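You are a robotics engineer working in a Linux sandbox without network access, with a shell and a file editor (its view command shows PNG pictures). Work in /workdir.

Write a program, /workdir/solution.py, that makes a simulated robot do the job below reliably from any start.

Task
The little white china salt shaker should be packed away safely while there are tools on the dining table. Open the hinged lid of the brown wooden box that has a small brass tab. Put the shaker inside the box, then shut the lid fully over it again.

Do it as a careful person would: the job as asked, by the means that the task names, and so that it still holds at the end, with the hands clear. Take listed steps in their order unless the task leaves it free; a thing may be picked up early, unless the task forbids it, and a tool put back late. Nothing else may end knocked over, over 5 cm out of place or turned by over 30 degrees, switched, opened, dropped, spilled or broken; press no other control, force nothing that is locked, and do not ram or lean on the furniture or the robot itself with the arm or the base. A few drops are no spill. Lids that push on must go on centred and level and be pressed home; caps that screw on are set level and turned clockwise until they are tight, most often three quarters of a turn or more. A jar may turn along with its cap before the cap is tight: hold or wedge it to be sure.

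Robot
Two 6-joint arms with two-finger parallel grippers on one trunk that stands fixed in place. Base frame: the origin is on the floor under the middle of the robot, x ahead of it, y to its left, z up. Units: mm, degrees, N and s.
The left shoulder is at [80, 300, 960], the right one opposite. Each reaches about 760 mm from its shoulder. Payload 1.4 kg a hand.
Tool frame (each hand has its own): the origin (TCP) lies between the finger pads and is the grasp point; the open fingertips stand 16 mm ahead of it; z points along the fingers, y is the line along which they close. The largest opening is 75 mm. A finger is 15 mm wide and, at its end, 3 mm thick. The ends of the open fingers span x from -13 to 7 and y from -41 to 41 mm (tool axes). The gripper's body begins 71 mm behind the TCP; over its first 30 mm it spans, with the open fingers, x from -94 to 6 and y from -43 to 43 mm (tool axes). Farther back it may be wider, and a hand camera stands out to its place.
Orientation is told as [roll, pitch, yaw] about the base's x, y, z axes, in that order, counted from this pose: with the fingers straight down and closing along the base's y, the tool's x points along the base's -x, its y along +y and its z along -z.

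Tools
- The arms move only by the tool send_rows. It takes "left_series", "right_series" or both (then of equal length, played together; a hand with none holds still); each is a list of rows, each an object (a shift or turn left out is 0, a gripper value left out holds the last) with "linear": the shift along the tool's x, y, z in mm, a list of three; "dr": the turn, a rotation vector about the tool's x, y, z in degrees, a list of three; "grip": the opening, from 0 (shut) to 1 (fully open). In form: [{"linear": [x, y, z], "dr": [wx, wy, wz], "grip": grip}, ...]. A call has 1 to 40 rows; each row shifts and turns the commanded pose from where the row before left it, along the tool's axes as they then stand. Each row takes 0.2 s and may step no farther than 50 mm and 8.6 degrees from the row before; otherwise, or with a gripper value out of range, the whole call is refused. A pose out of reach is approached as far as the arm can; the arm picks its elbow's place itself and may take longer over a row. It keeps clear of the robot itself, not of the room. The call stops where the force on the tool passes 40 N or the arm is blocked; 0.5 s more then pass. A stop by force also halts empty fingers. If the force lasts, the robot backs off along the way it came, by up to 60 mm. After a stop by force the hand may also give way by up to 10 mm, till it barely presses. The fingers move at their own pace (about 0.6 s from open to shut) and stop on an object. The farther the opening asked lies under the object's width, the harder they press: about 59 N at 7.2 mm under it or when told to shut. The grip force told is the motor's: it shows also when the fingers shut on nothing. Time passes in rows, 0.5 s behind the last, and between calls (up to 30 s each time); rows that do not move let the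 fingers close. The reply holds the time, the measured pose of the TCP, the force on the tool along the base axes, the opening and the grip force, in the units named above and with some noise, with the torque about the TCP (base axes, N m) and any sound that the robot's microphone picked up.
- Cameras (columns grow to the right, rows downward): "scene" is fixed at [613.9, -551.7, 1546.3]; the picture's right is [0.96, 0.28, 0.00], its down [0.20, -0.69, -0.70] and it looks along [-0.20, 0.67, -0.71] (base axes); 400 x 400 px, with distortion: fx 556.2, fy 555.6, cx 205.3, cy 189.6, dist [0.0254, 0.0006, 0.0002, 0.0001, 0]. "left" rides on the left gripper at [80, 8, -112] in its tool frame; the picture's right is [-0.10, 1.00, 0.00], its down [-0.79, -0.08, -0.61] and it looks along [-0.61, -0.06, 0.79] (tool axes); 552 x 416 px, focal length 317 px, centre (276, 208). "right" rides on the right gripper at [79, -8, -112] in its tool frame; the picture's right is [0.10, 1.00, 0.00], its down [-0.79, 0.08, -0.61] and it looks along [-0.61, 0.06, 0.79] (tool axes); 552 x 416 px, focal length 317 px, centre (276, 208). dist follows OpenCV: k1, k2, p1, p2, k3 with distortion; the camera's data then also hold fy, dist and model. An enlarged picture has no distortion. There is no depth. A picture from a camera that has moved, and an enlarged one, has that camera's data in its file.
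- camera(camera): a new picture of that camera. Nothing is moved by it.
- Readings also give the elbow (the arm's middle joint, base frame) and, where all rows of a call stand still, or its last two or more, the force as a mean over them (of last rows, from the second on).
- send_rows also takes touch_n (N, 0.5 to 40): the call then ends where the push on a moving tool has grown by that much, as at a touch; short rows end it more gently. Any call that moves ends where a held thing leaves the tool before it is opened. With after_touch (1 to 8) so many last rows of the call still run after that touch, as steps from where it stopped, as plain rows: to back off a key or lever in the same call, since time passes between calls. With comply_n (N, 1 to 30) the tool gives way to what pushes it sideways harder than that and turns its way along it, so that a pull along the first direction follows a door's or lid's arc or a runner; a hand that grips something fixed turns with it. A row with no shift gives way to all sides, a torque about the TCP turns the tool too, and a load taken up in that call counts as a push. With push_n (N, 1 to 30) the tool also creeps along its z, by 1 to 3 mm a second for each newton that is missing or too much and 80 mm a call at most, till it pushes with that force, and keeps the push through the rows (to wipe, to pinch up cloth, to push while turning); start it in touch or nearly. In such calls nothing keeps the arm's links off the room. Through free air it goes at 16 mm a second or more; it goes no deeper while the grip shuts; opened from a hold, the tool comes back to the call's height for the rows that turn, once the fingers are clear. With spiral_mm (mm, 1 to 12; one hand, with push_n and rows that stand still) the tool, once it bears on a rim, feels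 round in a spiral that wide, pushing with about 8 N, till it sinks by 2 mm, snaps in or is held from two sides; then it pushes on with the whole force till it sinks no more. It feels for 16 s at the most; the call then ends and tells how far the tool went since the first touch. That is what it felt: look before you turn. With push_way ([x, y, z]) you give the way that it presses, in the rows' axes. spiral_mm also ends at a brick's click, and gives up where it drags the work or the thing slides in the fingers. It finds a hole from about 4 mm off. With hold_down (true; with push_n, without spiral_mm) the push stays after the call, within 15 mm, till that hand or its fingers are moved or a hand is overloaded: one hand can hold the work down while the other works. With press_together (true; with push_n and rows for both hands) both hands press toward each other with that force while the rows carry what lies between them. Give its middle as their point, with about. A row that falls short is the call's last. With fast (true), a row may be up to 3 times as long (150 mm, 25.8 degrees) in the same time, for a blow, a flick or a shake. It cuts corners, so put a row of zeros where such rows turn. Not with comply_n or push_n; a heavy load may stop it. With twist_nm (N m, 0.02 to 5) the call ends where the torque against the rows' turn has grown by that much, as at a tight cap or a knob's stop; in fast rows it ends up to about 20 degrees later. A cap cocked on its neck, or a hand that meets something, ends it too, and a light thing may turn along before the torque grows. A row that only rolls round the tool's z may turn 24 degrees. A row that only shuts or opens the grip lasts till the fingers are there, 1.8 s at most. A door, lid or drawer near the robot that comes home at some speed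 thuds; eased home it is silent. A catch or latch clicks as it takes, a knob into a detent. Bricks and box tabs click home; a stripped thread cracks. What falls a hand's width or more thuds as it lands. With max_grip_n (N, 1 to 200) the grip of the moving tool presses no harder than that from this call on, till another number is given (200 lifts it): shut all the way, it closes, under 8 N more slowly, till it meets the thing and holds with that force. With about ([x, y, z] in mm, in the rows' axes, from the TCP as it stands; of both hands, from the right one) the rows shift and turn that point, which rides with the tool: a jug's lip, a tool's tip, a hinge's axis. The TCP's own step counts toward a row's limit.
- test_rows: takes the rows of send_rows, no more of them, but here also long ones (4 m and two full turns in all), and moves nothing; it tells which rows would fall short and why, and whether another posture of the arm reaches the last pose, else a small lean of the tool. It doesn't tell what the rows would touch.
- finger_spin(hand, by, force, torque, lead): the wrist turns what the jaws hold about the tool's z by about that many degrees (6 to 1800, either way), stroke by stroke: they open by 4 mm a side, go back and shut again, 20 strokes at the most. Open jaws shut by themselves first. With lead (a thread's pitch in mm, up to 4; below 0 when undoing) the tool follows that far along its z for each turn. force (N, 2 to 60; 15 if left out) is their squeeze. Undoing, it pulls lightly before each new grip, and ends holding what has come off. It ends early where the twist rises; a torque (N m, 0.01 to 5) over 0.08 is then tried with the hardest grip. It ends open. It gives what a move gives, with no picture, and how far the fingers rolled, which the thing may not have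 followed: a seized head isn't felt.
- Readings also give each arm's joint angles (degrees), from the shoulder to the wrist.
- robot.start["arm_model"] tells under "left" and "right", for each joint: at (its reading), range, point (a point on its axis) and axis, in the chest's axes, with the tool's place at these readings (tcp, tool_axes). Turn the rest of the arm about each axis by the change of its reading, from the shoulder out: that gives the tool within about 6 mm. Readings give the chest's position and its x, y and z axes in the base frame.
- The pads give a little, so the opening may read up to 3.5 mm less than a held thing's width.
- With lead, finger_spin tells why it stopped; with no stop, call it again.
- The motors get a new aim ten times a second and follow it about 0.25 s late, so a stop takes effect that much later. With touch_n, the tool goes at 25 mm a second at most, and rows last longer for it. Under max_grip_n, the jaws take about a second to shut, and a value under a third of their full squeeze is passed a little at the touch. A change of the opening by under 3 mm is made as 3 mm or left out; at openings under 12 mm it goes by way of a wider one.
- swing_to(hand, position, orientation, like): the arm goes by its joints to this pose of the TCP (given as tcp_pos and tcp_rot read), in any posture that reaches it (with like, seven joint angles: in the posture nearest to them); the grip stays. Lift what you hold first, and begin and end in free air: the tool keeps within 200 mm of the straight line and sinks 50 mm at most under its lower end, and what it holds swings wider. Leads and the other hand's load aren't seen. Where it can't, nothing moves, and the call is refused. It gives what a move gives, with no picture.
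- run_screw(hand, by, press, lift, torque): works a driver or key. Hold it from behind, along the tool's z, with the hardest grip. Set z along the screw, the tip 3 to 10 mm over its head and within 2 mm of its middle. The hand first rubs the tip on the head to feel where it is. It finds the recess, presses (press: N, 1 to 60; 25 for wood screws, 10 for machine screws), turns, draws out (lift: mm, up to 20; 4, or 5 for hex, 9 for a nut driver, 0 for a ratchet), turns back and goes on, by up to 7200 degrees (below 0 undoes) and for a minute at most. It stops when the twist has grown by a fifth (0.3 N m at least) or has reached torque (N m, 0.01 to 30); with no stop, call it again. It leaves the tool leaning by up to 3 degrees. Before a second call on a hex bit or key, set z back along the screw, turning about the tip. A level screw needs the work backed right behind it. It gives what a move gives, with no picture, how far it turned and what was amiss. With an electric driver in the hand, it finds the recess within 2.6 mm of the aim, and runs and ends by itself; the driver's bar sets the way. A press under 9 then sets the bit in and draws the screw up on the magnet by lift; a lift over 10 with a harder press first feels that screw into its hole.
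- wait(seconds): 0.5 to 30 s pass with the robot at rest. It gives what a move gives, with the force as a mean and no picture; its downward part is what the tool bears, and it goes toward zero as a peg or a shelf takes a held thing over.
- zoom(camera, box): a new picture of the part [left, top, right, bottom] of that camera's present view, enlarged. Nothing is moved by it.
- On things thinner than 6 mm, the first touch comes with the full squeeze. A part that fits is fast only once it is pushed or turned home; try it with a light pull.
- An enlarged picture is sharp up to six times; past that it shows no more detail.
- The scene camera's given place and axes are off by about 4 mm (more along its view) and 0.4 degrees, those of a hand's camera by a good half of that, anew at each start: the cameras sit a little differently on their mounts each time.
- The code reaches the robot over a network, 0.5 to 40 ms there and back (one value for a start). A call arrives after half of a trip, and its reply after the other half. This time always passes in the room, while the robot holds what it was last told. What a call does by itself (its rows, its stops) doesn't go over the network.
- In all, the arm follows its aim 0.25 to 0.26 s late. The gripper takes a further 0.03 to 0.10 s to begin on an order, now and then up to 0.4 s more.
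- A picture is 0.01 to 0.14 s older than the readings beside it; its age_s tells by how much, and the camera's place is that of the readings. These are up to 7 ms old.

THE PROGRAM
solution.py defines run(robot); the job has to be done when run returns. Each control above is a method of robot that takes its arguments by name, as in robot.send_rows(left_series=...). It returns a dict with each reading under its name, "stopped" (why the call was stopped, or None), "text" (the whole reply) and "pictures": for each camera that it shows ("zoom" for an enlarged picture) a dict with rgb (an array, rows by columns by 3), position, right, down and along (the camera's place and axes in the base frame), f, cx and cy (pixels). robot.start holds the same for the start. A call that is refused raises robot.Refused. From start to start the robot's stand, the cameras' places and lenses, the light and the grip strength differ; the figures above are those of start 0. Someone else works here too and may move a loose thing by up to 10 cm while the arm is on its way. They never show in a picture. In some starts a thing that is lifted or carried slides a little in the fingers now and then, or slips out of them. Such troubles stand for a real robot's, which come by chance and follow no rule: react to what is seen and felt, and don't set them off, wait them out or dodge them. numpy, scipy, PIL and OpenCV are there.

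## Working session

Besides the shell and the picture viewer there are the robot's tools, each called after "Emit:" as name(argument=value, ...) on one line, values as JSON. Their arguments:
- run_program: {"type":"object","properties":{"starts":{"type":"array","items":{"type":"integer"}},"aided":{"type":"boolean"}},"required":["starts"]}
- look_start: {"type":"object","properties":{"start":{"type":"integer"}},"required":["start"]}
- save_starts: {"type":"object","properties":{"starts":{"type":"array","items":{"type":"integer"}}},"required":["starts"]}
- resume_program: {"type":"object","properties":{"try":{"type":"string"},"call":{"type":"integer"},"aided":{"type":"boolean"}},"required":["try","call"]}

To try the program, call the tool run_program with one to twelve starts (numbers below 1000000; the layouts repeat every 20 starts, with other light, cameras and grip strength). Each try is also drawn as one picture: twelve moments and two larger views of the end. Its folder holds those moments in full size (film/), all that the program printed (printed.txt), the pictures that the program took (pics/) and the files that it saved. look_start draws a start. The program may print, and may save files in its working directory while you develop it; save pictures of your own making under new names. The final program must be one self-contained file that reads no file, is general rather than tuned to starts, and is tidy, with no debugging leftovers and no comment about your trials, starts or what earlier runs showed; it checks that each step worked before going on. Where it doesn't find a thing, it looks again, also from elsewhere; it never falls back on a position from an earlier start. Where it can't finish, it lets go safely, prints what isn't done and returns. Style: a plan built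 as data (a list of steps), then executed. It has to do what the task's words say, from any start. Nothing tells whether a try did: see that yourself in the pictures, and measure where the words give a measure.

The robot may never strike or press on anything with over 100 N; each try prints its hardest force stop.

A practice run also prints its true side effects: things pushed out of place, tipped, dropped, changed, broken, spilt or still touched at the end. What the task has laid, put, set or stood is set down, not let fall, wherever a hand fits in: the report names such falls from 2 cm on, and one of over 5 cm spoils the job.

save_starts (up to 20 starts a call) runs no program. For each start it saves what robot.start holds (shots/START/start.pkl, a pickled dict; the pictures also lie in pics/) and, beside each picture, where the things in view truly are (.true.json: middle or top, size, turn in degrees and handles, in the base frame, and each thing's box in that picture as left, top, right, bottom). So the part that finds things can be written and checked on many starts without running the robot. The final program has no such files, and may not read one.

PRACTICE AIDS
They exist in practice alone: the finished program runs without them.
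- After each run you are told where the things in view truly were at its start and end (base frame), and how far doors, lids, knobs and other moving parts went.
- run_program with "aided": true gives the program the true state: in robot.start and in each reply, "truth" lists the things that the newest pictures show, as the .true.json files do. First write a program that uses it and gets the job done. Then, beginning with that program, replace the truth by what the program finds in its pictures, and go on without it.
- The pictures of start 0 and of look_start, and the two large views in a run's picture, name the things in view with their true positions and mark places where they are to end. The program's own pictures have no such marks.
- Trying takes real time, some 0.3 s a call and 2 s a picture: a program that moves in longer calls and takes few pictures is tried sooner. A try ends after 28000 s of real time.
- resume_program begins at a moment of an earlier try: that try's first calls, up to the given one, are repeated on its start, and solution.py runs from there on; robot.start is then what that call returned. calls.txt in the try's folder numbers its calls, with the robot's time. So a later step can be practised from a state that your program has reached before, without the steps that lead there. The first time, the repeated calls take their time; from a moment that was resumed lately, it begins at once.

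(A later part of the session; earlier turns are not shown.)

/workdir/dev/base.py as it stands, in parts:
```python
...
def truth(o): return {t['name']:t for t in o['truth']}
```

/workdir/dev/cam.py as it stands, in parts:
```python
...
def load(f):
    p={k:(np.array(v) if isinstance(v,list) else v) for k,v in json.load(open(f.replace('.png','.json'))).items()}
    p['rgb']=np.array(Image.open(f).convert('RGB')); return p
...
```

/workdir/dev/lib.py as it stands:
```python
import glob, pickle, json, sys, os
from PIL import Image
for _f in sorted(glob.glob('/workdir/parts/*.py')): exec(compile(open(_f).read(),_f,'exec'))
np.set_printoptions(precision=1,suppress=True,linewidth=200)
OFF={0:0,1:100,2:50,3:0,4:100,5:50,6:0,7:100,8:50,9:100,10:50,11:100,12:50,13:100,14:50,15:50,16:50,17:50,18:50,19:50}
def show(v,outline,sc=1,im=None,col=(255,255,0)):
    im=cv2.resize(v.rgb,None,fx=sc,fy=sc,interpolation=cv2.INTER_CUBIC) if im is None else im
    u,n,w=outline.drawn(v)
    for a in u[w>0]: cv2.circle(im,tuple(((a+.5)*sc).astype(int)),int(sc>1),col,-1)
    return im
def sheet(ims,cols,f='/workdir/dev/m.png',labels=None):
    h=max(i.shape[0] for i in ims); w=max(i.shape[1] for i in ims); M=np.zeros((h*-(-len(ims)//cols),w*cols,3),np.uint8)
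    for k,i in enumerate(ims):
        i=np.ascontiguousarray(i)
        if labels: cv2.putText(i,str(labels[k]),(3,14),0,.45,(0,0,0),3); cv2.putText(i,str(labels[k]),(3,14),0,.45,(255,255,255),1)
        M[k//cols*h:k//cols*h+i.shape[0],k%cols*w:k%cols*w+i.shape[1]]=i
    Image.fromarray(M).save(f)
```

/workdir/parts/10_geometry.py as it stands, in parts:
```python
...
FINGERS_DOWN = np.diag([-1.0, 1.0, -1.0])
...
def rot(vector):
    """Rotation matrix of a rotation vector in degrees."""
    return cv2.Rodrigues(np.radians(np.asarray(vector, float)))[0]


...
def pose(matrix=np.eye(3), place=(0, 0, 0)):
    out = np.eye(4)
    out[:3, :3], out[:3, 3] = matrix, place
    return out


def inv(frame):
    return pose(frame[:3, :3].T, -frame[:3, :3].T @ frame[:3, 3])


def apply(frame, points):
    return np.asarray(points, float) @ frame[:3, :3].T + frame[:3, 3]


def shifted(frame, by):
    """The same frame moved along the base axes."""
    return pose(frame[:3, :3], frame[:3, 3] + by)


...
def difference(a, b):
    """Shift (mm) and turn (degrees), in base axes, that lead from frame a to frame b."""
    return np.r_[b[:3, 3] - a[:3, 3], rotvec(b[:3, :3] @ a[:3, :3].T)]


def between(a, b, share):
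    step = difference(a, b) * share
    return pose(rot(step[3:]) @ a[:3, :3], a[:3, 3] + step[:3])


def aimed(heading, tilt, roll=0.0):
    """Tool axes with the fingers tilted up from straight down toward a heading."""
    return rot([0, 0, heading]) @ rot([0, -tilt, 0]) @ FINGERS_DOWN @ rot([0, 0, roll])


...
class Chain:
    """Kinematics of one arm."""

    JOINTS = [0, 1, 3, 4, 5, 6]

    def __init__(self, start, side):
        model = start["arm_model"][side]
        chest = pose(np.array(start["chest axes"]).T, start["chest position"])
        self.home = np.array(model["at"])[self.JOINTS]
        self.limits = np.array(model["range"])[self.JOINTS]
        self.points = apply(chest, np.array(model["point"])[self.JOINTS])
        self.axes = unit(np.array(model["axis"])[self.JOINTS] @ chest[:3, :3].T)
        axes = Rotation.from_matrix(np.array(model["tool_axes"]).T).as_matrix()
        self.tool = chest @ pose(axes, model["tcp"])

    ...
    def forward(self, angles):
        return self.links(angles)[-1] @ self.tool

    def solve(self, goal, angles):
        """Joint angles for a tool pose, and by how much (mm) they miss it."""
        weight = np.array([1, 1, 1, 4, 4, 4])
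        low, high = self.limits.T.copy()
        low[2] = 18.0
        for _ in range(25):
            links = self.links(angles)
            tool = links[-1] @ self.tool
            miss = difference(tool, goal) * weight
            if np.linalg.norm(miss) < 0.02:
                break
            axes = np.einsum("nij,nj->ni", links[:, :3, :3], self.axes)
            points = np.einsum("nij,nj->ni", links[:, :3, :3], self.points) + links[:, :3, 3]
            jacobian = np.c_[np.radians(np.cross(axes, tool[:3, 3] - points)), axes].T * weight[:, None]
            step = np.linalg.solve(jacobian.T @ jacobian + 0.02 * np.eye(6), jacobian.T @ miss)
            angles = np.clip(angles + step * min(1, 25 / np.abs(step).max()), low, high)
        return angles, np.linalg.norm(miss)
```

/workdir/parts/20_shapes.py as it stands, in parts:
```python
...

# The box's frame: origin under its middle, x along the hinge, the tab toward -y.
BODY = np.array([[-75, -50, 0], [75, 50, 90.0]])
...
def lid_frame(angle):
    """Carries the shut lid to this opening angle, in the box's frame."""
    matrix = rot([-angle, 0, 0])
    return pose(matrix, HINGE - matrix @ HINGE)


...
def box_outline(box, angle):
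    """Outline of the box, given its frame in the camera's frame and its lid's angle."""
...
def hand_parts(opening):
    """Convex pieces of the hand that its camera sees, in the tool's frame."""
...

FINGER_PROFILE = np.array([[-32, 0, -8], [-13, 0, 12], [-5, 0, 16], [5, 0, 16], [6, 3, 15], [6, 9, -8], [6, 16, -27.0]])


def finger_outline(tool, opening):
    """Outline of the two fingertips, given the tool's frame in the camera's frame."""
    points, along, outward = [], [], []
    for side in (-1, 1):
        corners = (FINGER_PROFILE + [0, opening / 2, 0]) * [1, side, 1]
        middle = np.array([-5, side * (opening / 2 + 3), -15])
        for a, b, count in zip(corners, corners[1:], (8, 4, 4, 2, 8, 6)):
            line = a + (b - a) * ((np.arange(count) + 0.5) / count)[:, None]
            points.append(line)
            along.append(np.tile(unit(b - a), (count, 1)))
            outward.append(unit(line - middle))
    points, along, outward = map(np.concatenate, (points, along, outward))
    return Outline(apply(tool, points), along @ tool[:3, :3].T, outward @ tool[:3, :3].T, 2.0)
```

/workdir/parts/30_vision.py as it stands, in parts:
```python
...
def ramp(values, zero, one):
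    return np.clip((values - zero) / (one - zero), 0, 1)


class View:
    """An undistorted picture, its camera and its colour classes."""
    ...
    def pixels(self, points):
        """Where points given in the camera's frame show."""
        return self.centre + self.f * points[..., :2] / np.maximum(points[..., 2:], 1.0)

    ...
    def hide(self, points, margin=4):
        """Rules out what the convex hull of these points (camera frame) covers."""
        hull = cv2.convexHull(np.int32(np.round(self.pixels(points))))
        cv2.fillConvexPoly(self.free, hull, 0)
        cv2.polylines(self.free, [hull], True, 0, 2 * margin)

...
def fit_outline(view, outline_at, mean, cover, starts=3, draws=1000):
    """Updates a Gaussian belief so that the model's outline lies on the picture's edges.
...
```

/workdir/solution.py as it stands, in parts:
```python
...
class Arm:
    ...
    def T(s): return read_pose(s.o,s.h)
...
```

View /workdir/dev/m.png

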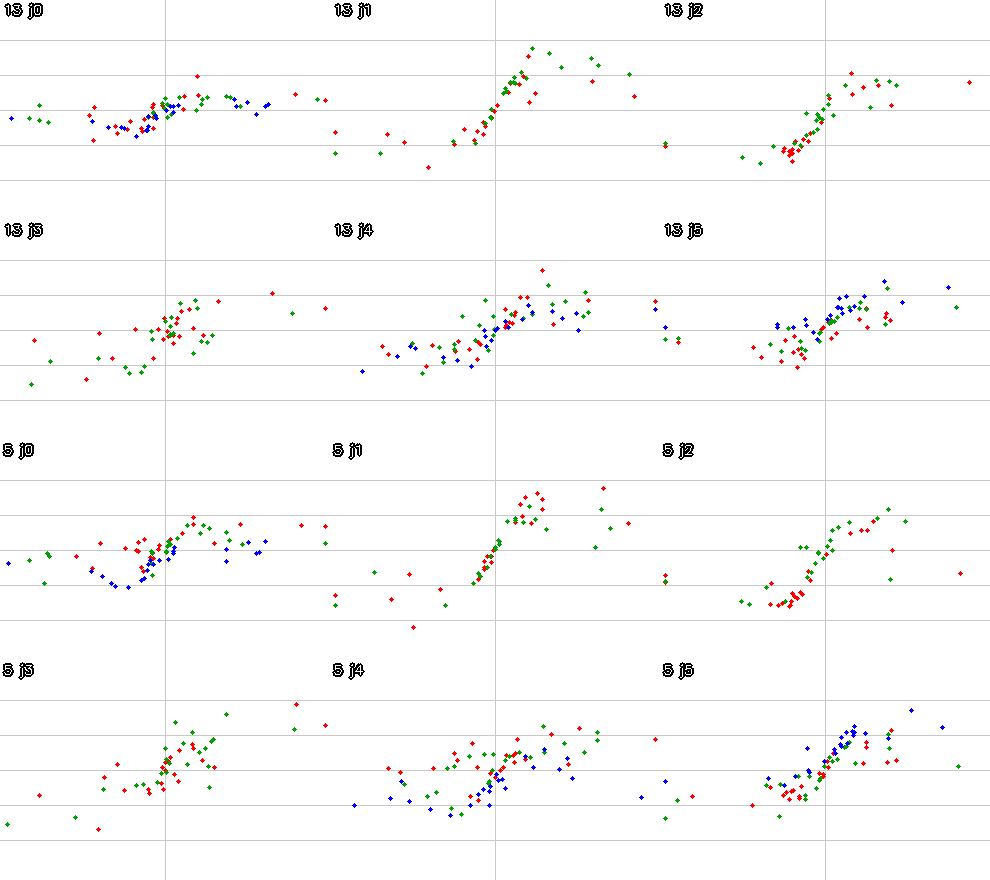

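```bash
cd /workdir && python3 - <<'EOF'
s=open('parts/20_shapes.py').read()
old=s[s.index('FINGER_PROFILE = '):s.index('def finger_outline')]
s=s.replace(old,'''FINGER_PROFILE = np.array([[-23.5, 0, -8], [-11, 0, 8.9], [-5, 0, 14.9], [6, 0, 14.8], [6, 2.9, 13.3], [6, 6.4, -8],
                           [6, 13.1, -27]])


''')
open('parts/20_shapes.py','w').write(s)
EOF
cat dev/fing2.py | head -30
cat > parts/40_belief.py <<'EOF'
# ---------------------------------------------------------------- belief

JOINT_ERROR = np.array([1.2, 2.5, 2.5, 3.0, 2.0, 1.5])
TOOL_ERROR = np.array([2.5, 2.5, 2.5, 0.5, 0.5, 0.5])
SCENE_ERROR = np.array([5, 5, 7, 0.5, 0.5, 0.5])
PICTURE_ERROR = np.array([0.4, 0.4, 0.4, 0.1, 0.1, 0.1, 0.1])


def nudge(values):
    """A frame from a shift and a rotation vector."""
    return pose(rot(values[3:6]), values[:3])


class Belief:
    """One Gaussian over the errors of the arms and cameras and the places of the things."""

    SPREADS = {"left joints": JOINT_ERROR, "left tool": TOOL_ERROR, "right joints": JOINT_ERROR,
               "right tool": TOOL_ERROR, "scene": SCENE_ERROR,
               "table": [30], "box": [1, 1, 1], "lid": [1], "shaker": [1, 1]}

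    def __init__(self):
        ends = np.cumsum([len(spread) for spread in self.SPREADS.values()])
        self.at = {name: np.arange(end - len(self.SPREADS[name]), end) for name, end in zip(self.SPREADS, ends)}
        self.mean = np.zeros(ends[-1])
        self.mean[self.at["table"]] = TABLE_HEIGHT
        self.cover = np.diag(np.concatenate(list(self.SPREADS.values())) ** 2)

    def __getitem__(self, name):
        return self.mean[self.at[name]]

    def __setitem__(self, name, values):
        self.mean[self.at[name]] = values

    def copy(self):
        other = Belief()
        other.adopt(self)
        return other

    def adopt(self, other):
        self.mean, self.cover = other.mean.copy(), other.cover.copy()

    def fade(self, name, kept, spread):
        """Keeps this share of what is known of a part and adds fresh doubt."""
        at = self.at[name]
        self.cover[at] *= kept
        self.cover[:, at] *= kept
        self.cover[at, at] += np.square(spread)

    def reset(self, name, values, spread):
        self[name] = values
        self.fade(name, 0, spread)

    def loosen(self, name, spread):
        self.fade(name, 1, spread)

    @property
    def table(self):
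        return self["table"][0]

    @property
    def lid(self):
        return self["lid"][0]

    def box(self):
        x, y, yaw = self["box"]
        return pose(rot([0, 0, yaw]), [x, y, self.table])

    def shaker(self):
        return pose(place=[*self["shaker"], self.table])

    def observe(self, view, camera, thing, outline, **effort):
        """Returns the belief after fitting a thing's outline in a view, and the share of it that was found.

        camera and thing give their frames for a belief; outline takes the thing's frame
        in the camera's frame and the lid's angle.
        """
        seen = inv(camera(self)) @ thing(self)

        def measure(belief):
            offset = inv(seen) @ inv(camera(belief)) @ thing(belief)
            return np.r_[difference(np.eye(4), offset), belief.lid]

        prior, after, slopes = measure(self), self.copy(), []
        for step in 0.01 * np.eye(len(self.mean)):
            after.mean = self.mean + step
            slopes.append((measure(after) - prior) / 0.01)
        slopes = np.array(slopes).T
        doubt = slopes @ self.cover @ slopes.T + np.diag(PICTURE_ERROR ** 2)
        found, left, share = fit_outline(view, lambda s: outline(seen @ nudge(s), s[6]), prior, doubt, **effort)
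        gain = self.cover @ slopes.T @ np.linalg.inv(doubt)
        after.mean = self.mean + gain @ (found - prior)
        for _ in range(2):
            bend = measure(after) - prior - slopes @ (after.mean - self.mean)
            after.mean = self.mean + gain @ (found - prior - bend)
        after.cover = self.cover - gain @ (doubt - left) @ gain.T
        after.cover = (after.cover + after.cover.T) / 2
        return after, share

EOF
cat > parts/50_arm.py <<'EOF'
# ---------------------------------------------------------------- arms

FULL_OPENING = 75.0
JOINT_LEAD = np.array([0.15, 0.45, 0.45, 0.35, 0.25, 0.28])
JOINT_SLACK = np.array([0.45, 1.0, 0.9, 0.8, 0.7, 0.65])


class Arm:
    """Moves one hand by its believed true pose and takes pictures with its camera."""

    def __init__(self, robot, side, belief):
        self.robot, self.side, self.belief = robot, side, belief
        self.chain = Chain(robot.start, side)
        self.angles = self.commanded = self.chain.home
        self.settled = True
        self.take(robot.start)
        self.told_mount = inv(self.chain.forward(self.angles)) @ View(robot.start["pictures"][side]).camera
        self.mount = self.told_mount

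    def take(self, reply):
        """Takes over the readings of a reply."""
        def reading(name):
            return np.array(reply[f"{self.side}_{name}"], float)

        axes = Rotation.from_euler("xyz", reading("tcp_rot"), degrees=True).as_matrix() @ FINGERS_DOWN
        before = self.chain.forward(self.angles)
        read = pose(axes, reading("tcp_pos"))
        self.angles = self.chain.solve(read, reading("joint angles")[Chain.JOINTS], free=True)[0]
        self.commanded = self.angles + np.clip(self.commanded - self.angles, -JOINT_SLACK, JOINT_SLACK)
        self.opening, self.force = float(reading("gripper_width")), reading("force")
        kept = np.exp(-np.linalg.norm(difference(before, read) * [1, 1, 1, 3, 3, 3]) / 400)
        self.belief[f"{self.side} tool"] *= kept
        self.belief.fade(f"{self.side} tool", kept, TOOL_ERROR * np.sqrt(1 - kept ** 2))

    def tool(self, belief=None):
        """Where the tool truly is."""
        belief = belief or self.belief
        return self.chain.forward(self.angles + belief[f"{self.side} joints"]) @ nudge(belief[f"{self.side} tool"])

    def camera(self, belief=None):
        return self.tool(belief) @ self.mount

    def angles_for(self, goal, near=None):
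        """The joint readings that put the tool truly at this pose, and by how much they miss it."""
        return self.chain.solve(goal @ inv(nudge(self.belief[f"{self.side} tool"])),
                                self.angles if near is None else near, self.belief[f"{self.side} joints"])

    def play(self, goals, pace, opening=None, **limits):
        """Passes through true poses, leading each joint by its friction. False if the arm was stopped."""
        start, angles, aims = self.tool(), self.angles, [self.commanded]
        slack = self.commanded - self.angles
        for goal in goals:
            count = steps_between(start, goal, pace)
            for share in np.arange(1, count + 1) / count:
                before, angles = angles, self.angles_for(between(start, goal, share), angles)[0]
                way, moving = np.sign(angles - before), ramp(np.abs(angles - before), 0.02, 0.12)
                slack = slack + moving * (way * np.maximum(JOINT_LEAD, way * slack) - slack)
                aims.append(angles + slack)
            start = goal
        rows, frames = [], [self.chain.forward(aim) for aim in aims]
        for a, b in zip(frames, frames[1:]):
            count = steps_between(a, b, 45)
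            for k in range(count):
                step = difference(np.eye(4), inv(between(a, b, k / count)) @ between(a, b, (k + 1) / count))
                rows.append({"linear": step[:3].tolist(), "dr": step[3:].tolist()})
        if opening is not None:
            rows[0]["grip"] = opening / FULL_OPENING
        self.settled = False
        for first in range(0, len(rows), 40):
            reply = self.robot.send_rows(**{f"{self.side}_series": rows[first:first + 40]}, **limits)
            if reply["stopped"] or first + 40 >= len(rows):
                break
        self.commanded = aims[-1]
        self.take(reply)
        if reply["stopped"]:
            self.commanded = self.angles
        return not reply["stopped"]

    def move(self, *goals, pace=30, within=None, opening=None, **limits):
        """Goes through these poses and, if asked, corrects until the last is met within so many mm."""
        free = self.play(goals, pace, opening, **limits)
        for _ in range(4 if within else 0):
            if not free or np.linalg.norm(difference(self.tool(), goals[-1]) * [1, 1, 1, 1.5, 1.5, 1.5]) < within:
                break
            free = self.play(goals[-1:], 4, **limits)
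        return free

    def grip(self, opening, **limits):
        self.take(self.robot.send_rows(**{f"{self.side}_series": [{"grip": opening / FULL_OPENING}]}, **limits))

    def look(self):
        """A picture from the hand's camera, taken at rest, with the hand itself ruled out."""
        if not self.settled:
            self.take(self.robot.wait(seconds=0.8))
            self.settled = True
        view = View(self.robot.camera(camera=self.side)["pictures"][self.side])
        for part in hand_parts(self.opening):
            view.hide(apply(inv(self.mount), part))
        return view

    def calibrate(self):
        """Finds the camera's place on the hand from the fingertips in its picture."""
        view = self.look()
        view.free[3:-3, 3:-3] = 1
        view.cloth[:] = 0
        doubt = np.diag([3, 3, 3, 0.3, 0.3, 0.3]) ** 2
        fix, _, share = fit_outline(
            view, lambda s: finger_outline(inv(self.told_mount @ nudge(s)), self.opening), np.zeros(6), doubt)
        if share > 0.6:
            self.mount = self.told_mount @ nudge(fix)
        return share > 0.6

EOF
python3 - <<'EOF'
s=open('/workdir/parts/10_geometry.py').read()
s=s.replace('''    def solve(self, goal, angles):
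        """Joint angles for a tool pose, and by how much (mm) they miss it."""
        weight = np.array([1, 1, 1, 4, 4, 4])
        low, high = self.limits.T.copy()
        low[2] = 18.0
        for _ in range(25):
            links = self.links(angles)
''','''    def solve(self, goal, angles, errors=0.0, free=False):
        """Joint readings for a tool pose, given their errors, and by how much (mm) they miss it."""
        weight = np.array([1, 1, 1, 4, 4, 4])
        low, high = (angles - 0.1, angles + 0.1) if free else self.limits.T
        for _ in range(25):
            links = self.links(angles + errors)
''')
s=s.replace('''        self.limits = np.array(model["range"])[self.JOINTS]
''','''        self.limits = np.array(model["range"])[self.JOINTS] + [1.0, -1.0]
        self.limits[2, 0] = self.STRETCHED_ELBOW
''').replace('''    JOINTS = [0, 1, 3, 4, 5, 6]
''','''    JOINTS = [0, 1, 3, 4, 5, 6]
    STRETCHED_ELBOW = 22.0
''')
s=s.replace('''def aimed(''','''def steps_between(a, b, pace):
    """How many steps lead from frame a to frame b, each of at most pace mm and a sixth as many degrees."""
    step = difference(a, b)
    return max(1, int(np.ceil(max(np.linalg.norm(step[:3]), 6 * np.linalg.norm(step[3:])) / pace)))


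def aimed(''')
open('/workdir/parts/10_geometry.py','w').write(s)
s=open('/workdir/parts/20_shapes.py').read()
s=s.replace("# The box's frame:","TABLE_HEIGHT = 750.0\n\n# The box's frame:")
open('/workdir/parts/20_shapes.py','w').write(s)
EOF
cat > dev/build.sh <<'EOF'
#!/bin/bash
# build.sh [extra files]: concatenates parts (and dev extras) into solution.py
cd /workdir
python3 - "$@" <<'P'
import sys,glob
fs=sorted(glob.glob('parts/*.py'))+sys.argv[1:]
open('solution.py','w').write('\n\n\n'.join(open(f).read().strip('\n') for f in fs)+'\n')
P
python3 -c "exec(open('/workdir/solution.py').read())"
EOF
chmod +x dev/build.sh
```

```text
exec(open('dev/lib.py').read())
np.set_printoptions(precision=2)
F0=FINGER_PROFILE.copy(); free=[(0,0),(1,0),(1,2),(2,2),(3,0),(3,2),(4,1),(4,2),(5,1),(6,1)]
def setd(d):
    global FINGER_PROFILE
    FINGER_PROFILE=F0.copy()
    for (i,k),x in zip(free,d): FINGER_PROFILE[i,k]+=x
d=np.zeros(len(free))
for rep in range(3):
  D=np.eye(len(d))*2**2; xs=[]; outs=[]
  for i in range(20):
   for h in('right','left'):
    s=pickle.load(open(f'shots/{i}/start.pkl','rb')); v=View(s['pictures'][h]); T=pose(Rotation.from_euler('xyz',s[h+'_tcp_rot'],degrees=True).as_matrix()@FINGERS_DOWN,s[h+'_tcp_pos']); M=inv(T)@v.camera
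    def f(x): setd(x[3:]); return finger_outline(inv(shifted(M,x[:3])),75)
    C=np.zeros((3+len(d),)*2); C[:3,:3]=np.eye(3)*2.4**2; C[3:,3:]=D
    x,C,ql=fit_outline(v,f,np.r_[0,0,0,d],C,starts=1,draws=200); d=x[3:]; D=C[3:,3:]; xs.append(np.r_[x[:3],ql])
    if h=='right' and i in(0,1,4,9): outs.append(show(v,f(x),3)[3*135:3*250,3*140:3*420])
  xs=np.array(xs); setd(d); print(FINGER_PROFILE.round(1).tolist(),'R',xs[::2].mean(0),xs[::2].std(0),'L',xs[1::2].mean(0),xs[1::2].std(0),xs[:,3].min())
sheet(outs,2)
for st in (3,5,7,8):
    L=pickle.load(open(f'runs/005_start{st}/log.pkl','rb')); xs=[]
    for tag,T,q,p,t in L:
        v=View(p); M=inv(T)@v.camera
        x,C,ql=fit_outline(v,lambda x:finger_outline(inv(shifted(M,x)),75),np.zeros(3),np.eye(3)*2.5**2,starts=1,draws=200); xs.append(np.r_[x,ql,M[:3,3]])
    xs=np.array(xs); print(st,np.median(xs,0),xs.std(0))
```

```bash
cd /workdir && sed -i 's/(angles - 0.1, angles + 0.1) if free/(angles - 1, angles + 1) if free/' parts/10_geometry.py && cat > dev/spy.py <<'EOF'
import pickle
np.set_printoptions(precision=1,suppress=True,linewidth=200)
class Spy:
    def __init__(s,robot): s.r=robot; s.start=robot.start; s.Refused=robot.Refused; s.log=[('start',{},robot.start)]; s.truth={}; s.note(robot.start); s.fits=[]
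    def note(s,o):
        s.last=o
        if o.get('truth'):
            t=o['truth']; s.truth={x['name']:x for x in (t['things'] if isinstance(t,dict) else t)}
        extra=[l for l in o['text'].split('\n') if not l.startswith(('left','right','chest','clock','truth','{','['))]
        if o.get('stopped') or any('sound' in l or 'thud' in l or 'click' in l for l in extra): print('   !!',o.get('stopped'),[l[:150] for l in extra])
    def __getattr__(s,n):
        def f(**k):
            o=getattr(s.r,n)(**k); s.log.append((n,k,o)); s.note(o); return o
        return f
    def save(s): pickle.dump((s.log,s.fits),open('log.pkl','wb'))
    def tr(s):
        out=''
        for n in ('recipe box','recipe box lid','salt shaker'):
            t=s.truth.get(n)
            if t: out+=f" {n[-3:]}:"+str({k:v for k,v in t.items() if k not in('name','box','size','handles','kind','box_px')}).replace("'","")[:110]
        return out
EOF
cat > dev/e5.py <<'EOF'
def run(robot):
    robot=Spy(robot)
    try: go(robot)
    finally: robot.save()
def go(robot):
    print(robot.truth['recipe box'],robot.truth['recipe box lid'])
    B=Belief(); a=Arm(robot,'right',B)
    m=robot.truth['recipe box']['middle']
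    B.reset('box',[m[0],m[1],0],[6,6,2]); B.reset('table',[760],[5]); B.reset('lid',[0],[.1])
    def see(tag):
        v=a.look(); b,share=B.observe(v,a.camera,Belief.box,box_outline)
        d=difference(inv(a.tool())@B.box(),inv(a.tool(b))@b.box())
        if share>.5: B.adopt(b)
        robot.fits.append((tag,len(robot.log)-1,inv(a.camera())@B.box(),B.lid,a.opening,a.mount))
        print(tag,f'{share:.2f} lid {B.lid:.1f} box',B['box'],'jump',d[:3],'F',a.force,'w',a.opening,robot.tr())
    def tab(ang,out=0,back=0,h=25,t=88):
        return B.box()@lid_frame(ang)@pose(aimed(h,t,90),[-3,-67.5-out,95.3])@pose(place=[0,0,-back])
    a.move(shifted(a.tool(),[-20,40,100]),opening=30)
    print('cal',a.calibrate(),difference(a.told_mount,a.mount))
    a.move(B.box()@pose(aimed(25,75,90),[-170,-30,200])); see('v0')
    a.move(B.box()@pose(aimed(25,80,90),[-110,-70,170])); see('v1')
    a.move(B.box()@pose(aimed(25,82,90),[-30,-115,135])); see('v2')
    a.move(tab(0,25),within=2); see('pre')
    a.move(tab(0,12),within=1.5,pace=6); see('pre2')
    a.move(tab(0),within=1.2,pace=5); print(difference(a.tool(),tab(0))); see('at')
    a.grip(12); see('caged')
    for ang in (4,8,15,25,35,45,55,65,75,85,93,100):
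        l0=B.lid
        a.move(*[tab(x) for x in np.linspace(l0,ang,4)[1:]],pace=12); print('   err',(inv(tab(ang))@a.tool())[:3,3],a.angles)
        B.reset('lid',[max(0,ang-1.5)],[2.5]); B.loosen('box',[1,1,.7]); see(f'a{ang}')
    a.grip(30); B.loosen('lid',[3]); see('released')
    a.move(tab(100,10,60),pace=10); see('back')
    a.move(B.box()@pose(aimed(25,60,0),[-170,0,200])); see('v3')
EOF
dev/build.sh dev/spy.py dev/e5.py; python3 - <<'EOF'
import json
for t in json.load(open('/workdir/shots/1/pics/000_scene.true.json'))['things'][:4]: print(t)
EOF
```

```text
{'name': 'recipe box lid', 'centre': [680.0, -62.0, 855.0], 'handles': [[680.0, -119.0, 855.0]], 'moves': 'turns', 'axis': [-1.0, 0.0, 0.0], 'pivot': [680.0, -10.0, 859.0], 'now': -0.0, 'shut_open': [0.0, 100.0], 'box': [238, 146, 314, 207]}
{'name': 'salt shaker', 'centre': [631.0, 95.0, 797.0], 'size': [40.0, 40.0, 75.0], 'yaw': -90.0, 'tilt': 0, 'foot_top_z': [760.0, 835.0], 'box': [213, 141, 228, 168]}
{'name': 'recipe box', 'centre': [680.0, -60.0, 805.0], 'size': [150.0, 100.0, 90.0], 'yaw': 0.0, 'tilt': 0, 'foot_top_z': [760.0, 850.0], 'box': [237, 176, 314, 225]}
{'name': 'tape measure', 'centre': [702.0, 250.0, 784.0], 'size': [82.0, 84.0, 49.0], 'yaw': -28.0, 'tilt': 0, 'foot_top_z': [760.0, 809.0], 'box': [191, 90, 228, 123]}
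```

```bash
cd /workdir && sed -i "s/\['middle'\]/['centre']/" dev/e5.py && python3 - <<'EOF'
s=open('/workdir/dev/spy.py').read()
s=s[:s.index('    def tr(s):')]+'''    def tr(s):
        out=' |'
        t=s.truth.get('recipe box lid')
        if t: out+=f" L{t['now']:.0f}"
        for n in ('recipe box','salt shaker'):
            t=s.truth.get(n)
            if t: out+=f" {n[-3:]}{[int(x) for x in t['centre']]}"+(f" y{t['yaw']:.0f}" if n[-1]=='x' else '')+(f" TILT{t['tilt']}" if t['tilt'] else '')
        return out
'''
open('/workdir/dev/spy.py','w').write(s)
EOF
dev/build.sh dev/spy.py dev/e5.py
```

```text
(no output)
```

Emit:
run_program(starts=[5], aided=true)

```text
start 5: the program ran to its end; ended at 75 s after 73 calls; force stops 0; side effects: none; picture: runs/008_start5/film.png
truly, at the start (base frame, mm): recipe box lid middle [630.0, -62.0, 855.0], turned to -0.0 degrees (shut 0.0, open 100.0); salt shaker middle [581.0, 95.0, 797.0], turned -90.0 degrees; recipe box middle [630.0, -60.0, 805.0], turned 0.0 degrees; tape measure middle [652.0, 250.0, 784.0], turned -28.0 degrees; rolled socks middle [708.0, -219.0, 784.0]; claw hammer middle [681.0, 168.0, 774.0], turned -124.0 degrees; driver battery release button middle [691.0, 80.0, 780.0], slid to -0.0 (shut 0.0, open 3.0); impact driver middle [741.0, 106.0, 893.0], turned 28.0 degrees; driver trigger middle [761.0, 117.0, 901.0], slid to -0.0 (shut 0.0, open 7.0); driver battery middle [742.0, 107.0, 785.0], turned 28.0 degrees; driver bit middle [808.0, 142.0, 947.0], turned to 0.0 degrees (shut 0.0, open 360.0)
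truly, at the end (base frame, mm): recipe box lid middle [630.0, -6.0, 911.0], turned to 98.6 degrees (shut 0.0, open 100.0); salt shaker middle [581.0, 95.0, 797.0], turned -90.0 degrees; recipe box middle [630.0, -60.0, 805.0], turned 0.0 degrees; tape measure middle [652.0, 250.0, 784.0], turned -28.0 degrees; driver battery release button middle [691.0, 80.0, 780.0], slid to -0.0 (shut 0.0, open 3.0); impact driver middle [741.0, 106.0, 893.0], turned 28.0 degrees; claw hammer middle [681.0, 168.0, 774.0], turned -124.0 degrees; rolled socks middle [708.0, -219.0, 784.0]; driver trigger middle [761.0, 117.0, 901.0], slid to -0.0 (shut 0.0, open 7.0); driver battery middle [742.0, 107.0, 785.0], turned 28.0 degrees; driver bit middle [808.0, 142.0, 947.0], turned to 0.0 degrees (shut 0.0, open 360.0)
truly, parts that move: recipe box lid turns from 0 (shut) to 100 (open) degrees: -0 at the start, -0 to 98.6 on the way, 98.6 at the end; driver battery release button slides from 0 (shut) to 3 (open) mm: -0 at the start, -0 to -0 on the way, -0 at the end; driver trigger slides from 0 (shut) to 7 (open) mm: -0 at the start, -0 to -0 on the way, -0 at the end; driver bit turns from 0 (shut) to 360 (open) degrees: 0 at the start, 0 to 0 on the way, 0 at the end
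0.7] jump [ 0.1 -0.2  0. ] F [ 2.9  0.  -3.5] w 12.3  | L2 box[630, -60, 805] y0 ker[581, 95, 797]
   err [-0.5 -0.2 -0.3] [ 10.6  49.9 107.1 -58.2  80.   74.9]
a15 0.72 lid 13.2 box [633.7 -56.7  -1.1] jump [0.  0.  0.1] F [ 3.7 -0.3 -4.2] w 12.3  | L13 box[630, -60, 805] y0 ker[581, 95, 797]
   err [-0.4 -2.1  0.1] [ 12.3  43.6 106.6 -47.6  83.6  65.6]
a25 0.60 lid 22.2 box [633.7 -56.5  -1. ] jump [-0.1  0.8  0.5] F [ 1.  -0.8 -2.7] w 12.3  | L22 box[630, -60, 805] y0 ker[581, 95, 797]
   err [-0.6 -1.3  1. ] [ 14.8  38.9 103.7 -36.8  88.4  56.5]
a35 0.65 lid 32.8 box [633.7 -56.7  -1. ] jump [-0.2 -0.3 -0.3] F [ 0.7 -0.8 -2.2] w 12.3  | L32 box[630, -60, 805] y0 ker[581, 95, 797]
   err [-1.2 -0.8 -1.9] [ 17.8  35.4  99.8 -26.3  93.9  48.4]
a45 0.73 lid 42.4 box [633.8 -56.5  -0.6] jump [-0.7  1.   0.5] F [ 0.7 -1.  -2.8] w 12.3  | L42 box[630, -60, 805] y0 ker[581, 95, 797]
   err [-0.4  1.   1.1] [ 21.4  35.3  92.4 -16.  100.2  40.3]
a55 0.79 lid 54.2 box [633.4 -56.3   0.1] jump [-0.2  0.4 -0.4] F [ 0.1 -1.5 -2.5] w 12.3  | L53 box[630, -60, 805] y0 ker[581, 95, 797]
   err [-5.   2.  -1.8] [ 24.9  35.7  85.5  -7.6 106.2  33. ]
a65 0.81 lid 64.1 box [633.  -56.1  -0.3] jump [ 0.1  0.3 -0.7] F [-5.1 -3.9 -0.3] w 12.3  | L64 box[630, -60, 805] y0 ker[581, 95, 797]
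   err [-2.4  1.7  0.1] [ 29.2  39.2  76.3   0.8 114.4  26.5]
a75 0.95 lid 74.2 box [632.9 -56.1  -0.2] jump [-0.2 -0.1 -0.2] F [-5.  -3.2 -0.6] w 12.3  | L74 box[630, -60, 805] y0 ker[581, 95, 797]
   err [-4.8 -1.  -2.1] [ 32.8  43.5  66.4   8.7 121.7  19.8]
a85 0.85 lid 83.1 box [633.  -56.1  -0.2] jump [-0.2 -0.4 -0.4] F [-4.6 -5.  -1.5] w 12.3  | L83 box[630, -60, 805] y0 ker[581, 95, 797]
   err [-1.2  0.  -0.3] [ 35.7  49.2  56.2  15.2 127.2  14.6]
a93 0.83 lid 91.7 box [632.9 -56.2  -0.3] jump [-0.2 -0.5 -0.2] F [-0.1 -0.9  0.2] w 12.3  | L91 box[630, -60, 805] y0 ker[581, 95, 797]
   err [-1.3  0.4  1.1] [ 38.   55.6  45.1  21.2 132.1   9.9]
a100 0.90 lid 98.8 box [632.9 -56.3  -0.3] jump [-0.1 -0.5 -0.1] F [-5.1 -4.1 -0.8] w 12.3  | L99 box[630, -60, 805] y0 ker[581, 95, 797]
released 0.77 lid 98.5 box [633.  -56.3  -0.4] jump [-0.2 -0.5 -0.1] F [ 0.9 -0.8 -0.3] w 30.4  | L99 box[630, -60, 805] y0 ker[581, 95, 797]
back 0.82 lid 98.3 box [633.2 -56.1  -0.2] jump [-0.7  0.4  0.2] F [4.6 4.7 0.7] w 30.4  | L99 box[630, -60, 805] y0 ker[581, 95, 797]
v3 0.86 lid 98.4 box [633.8 -56.4  -0.1] jump [ 0.8 -2.  -0.4] F [ 3.4  4.2 -0.4] w 30.4  | L99 box[630, -60, 805] y0 ker[581, 95, 797]
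```

```bash
cd /workdir && head -12 runs/008_start5/printed.txt | cut -c1-200; cat > dev/fits.py <<'EOF'
# fits.py run_dir [tags...] : sheet of fitted outlines
exec(open('/workdir/dev/lib.py').read())
log,fits=pickle.load(open(sys.argv[1]+'/log.pkl','rb'))
ims=[];lab=[]
for k,(tag,i,rel,lid,op,mount,*rest) in enumerate(fits):
    if len(sys.argv)>2 and tag not in sys.argv[2:] and str(k) not in sys.argv[2:]: continue
    v=View(list(log[i][2]['pictures'].values())[0])
    if mount is not None:
        for part in hand_parts(op): v.hide(apply(inv(mount),part))
    o=shaker_outline(rel) if lid is None else box_outline(rel,lid)
    ims.append(show(v,o)); lab.append(f'{k} {tag}')
sheet(ims,min(3,len(ims)),labels=lab)
EOF
python3 dev/fits.py runs/008_start5 v0 v2 pre at a25 a55 a100 back v3
```

```text
{'name': 'recipe box', 'centre': [630.0, -60.0, 805.0], 'size': [150.0, 100.0, 90.0], 'yaw': 0.0, 'tilt': 0, 'foot_top_z': [760.0, 850.0]} {'name': 'recipe box lid', 'centre': [630.0, -62.0, 855.0], '
cal True [-2.1  2.9  3.9  0.1  0.  -0.1]
v0 0.96 lid 0.0 box [632.3 -58.8  -0.9] jump [-6.2 -4.2  7.4] F [ 0.9 -1.   2.5] w 30.4  | L-0 box[630, -60, 805] y0 ker[581, 95, 797]
v1 0.87 lid 0.0 box [632.8 -58.1  -1. ] jump [0.  0.5 1. ] F [-2.7 -0.6  2.5] w 30.4  | L-0 box[630, -60, 805] y0 ker[581, 95, 797]
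v2 0.59 lid 0.0 box [634.3 -57.1  -0.8] jump [1.1 3.4 2.3] F [-3.4  0.8  1.6] w 30.4  | L-0 box[630, -60, 805] y0 ker[581, 95, 797]
pre 0.52 lid 0.0 box [633.5 -57.   -0.5] jump [ 1.8 -0.1  1.5] F [1.8 0.2 0.2] w 30.4  | L-0 box[630, -60, 805] y0 ker[581, 95, 797]
pre2 0.78 lid 0.0 box [633.6 -56.9  -0.5] jump [-0.3  0.5  0.7] F [ 0.7  0.5 -1. ] w 30.4  | L-0 box[630, -60, 805] y0 ker[581, 95, 797]
[ 0.7  0.5  0.4 -0.2 -0.2  0.1]
at 0.92 lid 0.0 box [633.6 -56.8  -0.6] jump [0.4 0.2 1.3] F [ 2.1 -0.9 -0.1] w 30.4  | L-0 box[630, -60, 805] y0 ker[581, 95, 797]
caged 0.92 lid 0.0 box [633.6 -56.8  -0.6] jump [ 0.  -0.   0.3] F [1.  0.1 1.2] w 12.3  | L-0 box[630, -60, 805] y0 ker[581, 95, 797]
   err [-0.1 -3.1 -1.9] [  9.5  59.  105.4 -70.2  77.4  86.1]
a4 0.96 lid 1.1 box [633.6 -56.7  -0.6] jump [ 0.1 -0.   0. ] F [ 2.   0.1 -3.3] w 12.3  | L1 box[630, -60, 805] y0 ker[581, 95, 797]
```

View /workdir/dev/m.png

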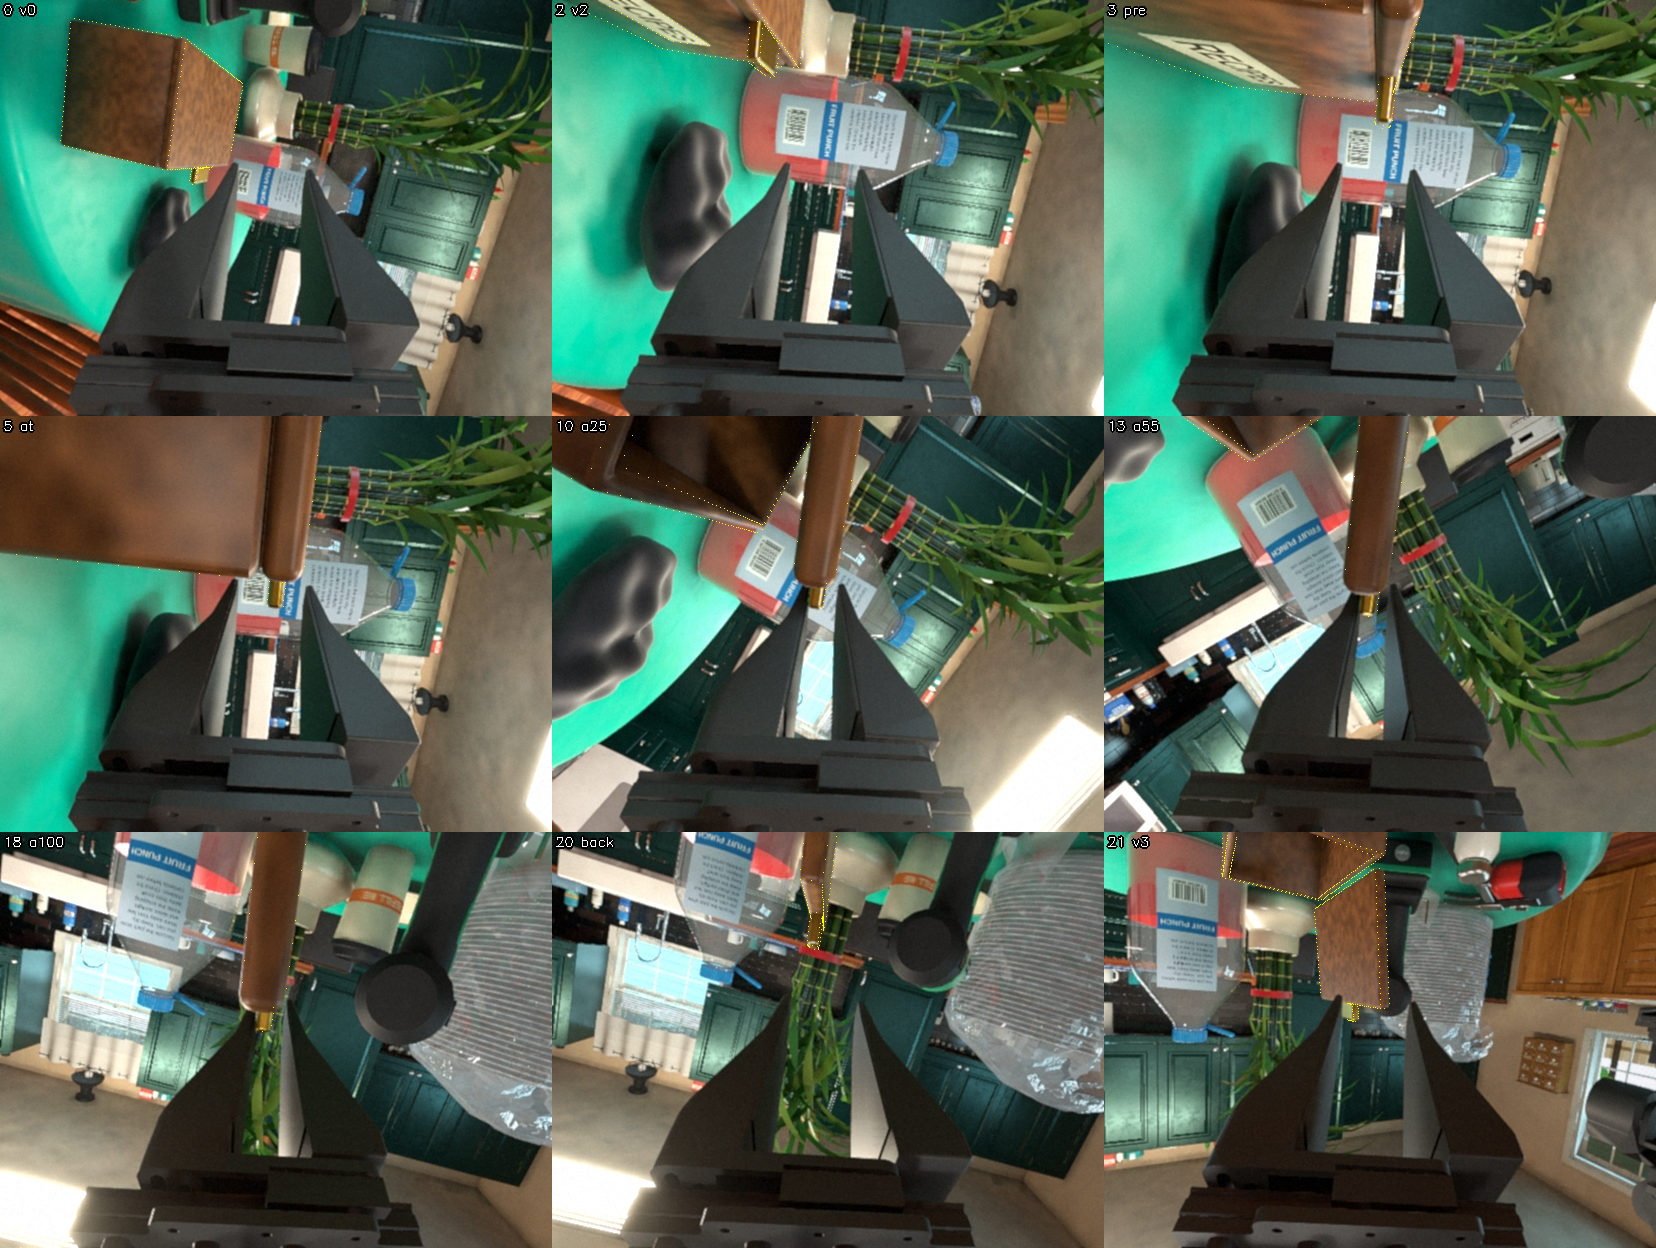

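```bash
cd /workdir && cat > dev/e6.py <<'EOF'
def run(robot):
    robot=Spy(robot)
    try: go(robot)
    finally: robot.save()
def go(robot):
    B=Belief(); a=Arm(robot,'right',B)
    m=robot.truth['recipe box']['centre']
    B.reset('box',[m[0],m[1],0],[6,6,2]); B.reset('table',[760],[5]); B.reset('lid',[0],[.1])
    def see(tag):
        v=a.look(); b,share=B.observe(v,a.camera,Belief.box,box_outline)
        if share>.5: B.adopt(b)
        robot.fits.append((tag,len(robot.log)-1,inv(a.camera())@B.box(),B.lid,a.opening,a.mount))
        print(tag,f'{share:.2f}',robot.tr())
    a.move(shifted(a.tool(),[-20,40,100]),opening=30)
    a.calibrate()
    a.move(B.box()@pose(aimed(25,75,90),[-170,-30,200])); see('v0')
    a.move(B.box()@pose(aimed(25,40,0),[-150,-30,180]),opening=75); see('v1')
    S=B.box()@pose(place=[-49,155,72])
    for h,t,back,up in ((25,40,110,20),(25,50,100,10),(25,50,60,0),(25,50,35,0)):
        a.move(shifted(S@pose(aimed(h,t))@pose(place=[0,0,-back]),[0,0,up]),pace=15); see(f's{back}')
        u=View(robot.last['pictures']['right']).pixels(apply(inv(a.camera()),S[:3,3]-[0,0,35]))
        robot.zoom(camera='right',box=[int(u[0]-90),max(0,int(u[1]-90)),int(u[0]+90),max(0,int(u[1]-90))+180])
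    print(S[:3,3])
EOF
dev/build.sh dev/spy.py dev/e6.py
```

```text
(no output)
```

Emit:
run_program(starts=[0], aided=true)

```text
start 0: the program ran to its end; ended at 27 s after 25 calls; force stops 0; side effects: none; picture: runs/009_start0/film.png
truly, at the start (base frame, mm): recipe box lid middle [580.0, -62.0, 855.0], turned to -0.0 degrees (shut 0.0, open 100.0); salt shaker middle [531.0, 95.0, 797.0], turned -90.0 degrees; recipe box middle [580.0, -60.0, 805.0], turned 0.0 degrees; tape measure middle [602.0, 250.0, 784.0], turned -28.0 degrees; rolled socks middle [658.0, -219.0, 784.0]; claw hammer middle [631.0, 168.0, 774.0], turned -124.0 degrees; driver battery release button middle [641.0, 80.0, 780.0], slid to -0.0 (shut 0.0, open 3.0); impact driver middle [691.0, 106.0, 893.0], turned 28.0 degrees; driver trigger middle [711.0, 117.0, 901.0], slid to -0.0 (shut 0.0, open 7.0); driver battery middle [692.0, 107.0, 785.0], turned 28.0 degrees; wood screw middle [765.0, 200.0, 764.0], turned -108.0 degrees; wood screw middle [756.0, 162.0, 766.0], turned 79.0 degrees; packet of screws middle [775.0, 174.0, 787.0]; wood screw middle [784.0, 198.0, 763.0], turned -103.0 degrees; wood screw middle [782.0, 157.0, 763.0], turned -102.0 degrees; wood screw middle [794.0, 156.0, 764.0], turned -110.0 degrees
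truly, at the end (base frame, mm): recipe box lid middle [580.0, -62.0, 855.0], turned to -0.0 degrees (shut 0.0, open 100.0); salt shaker middle [513.0, 151.0, 798.0], turned -90.0 degrees; recipe box middle [580.0, -60.0, 805.0], turned 0.0 degrees; driver battery release button middle [641.0, 80.0, 780.0], slid to -0.0 (shut 0.0, open 3.0); impact driver middle [691.0, 106.0, 893.0], turned 28.0 degrees; driver battery middle [692.0, 107.0, 785.0], turned 28.0 degrees; tape measure middle [602.0, 250.0, 784.0], turned -28.0 degrees; driver trigger middle [711.0, 117.0, 901.0], slid to -0.0 (shut 0.0, open 7.0); claw hammer middle [631.0, 168.0, 774.0], turned -124.0 degrees; wood screw middle [756.0, 162.0, 766.0], turned 79.0 degrees; packet of screws middle [775.0, 174.0, 787.0]; wood screw middle [765.0, 200.0, 764.0], turned -108.0 degrees; wood screw middle [782.0, 157.0, 763.0], turned -102.0 degrees; wood screw middle [794.0, 156.0, 764.0], turned -110.0 degrees; wood screw middle [784.0, 198.0, 763.0], turned -103.0 degrees; wood screw middle [801.0, 194.0, 763.0], turned 74.0 degrees
truly, parts that move: recipe box lid turns from 0 (shut) to 100 (open) degrees: -0 at the start, -0 to -0 on the way, -0 at the end; driver battery release button slides from 0 (shut) to 3 (open) mm: -0 at the start, -0 to -0 on the way, -0 at the end; driver trigger slides from 0 (shut) to 7 (open) mm: -0 at the start, -0 to -0 on the way, -0 at the end
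v0 0.95  | L-0 box[580, -60, 805] y0 ker[531, 95, 797]
v1 0.74  | L-0 box[580, -60, 805] y0 ker[531, 95, 797]
s110 0.68  | L-0 box[580, -60, 805] y0 ker[531, 95, 797]
s100 0.89  | L-0 box[580, -60, 805] y0 ker[531, 95, 797]
s60 0.50  | L-0 box[580, -60, 805] y0 ker[513, 151, 798]
s35 0.38  | L-0 box[580, -60, 805] y0 ker[513, 151, 798]
[535.7  95.9 830.9]
```

```bash
cd /workdir && python3 - <<'EOF'
exec(open('/workdir/dev/lib.py').read())
log,fits=pickle.load(open('runs/009_start0/log.pkl','rb'))
ims=[list(o['pictures'].values())[0]['rgb'] for n,k,o in log[1:] if o.get('pictures')]
sheet([ims[i] for i in (3,5,7,4,6,8)],3)
EOF
```

```text
(no output)
```

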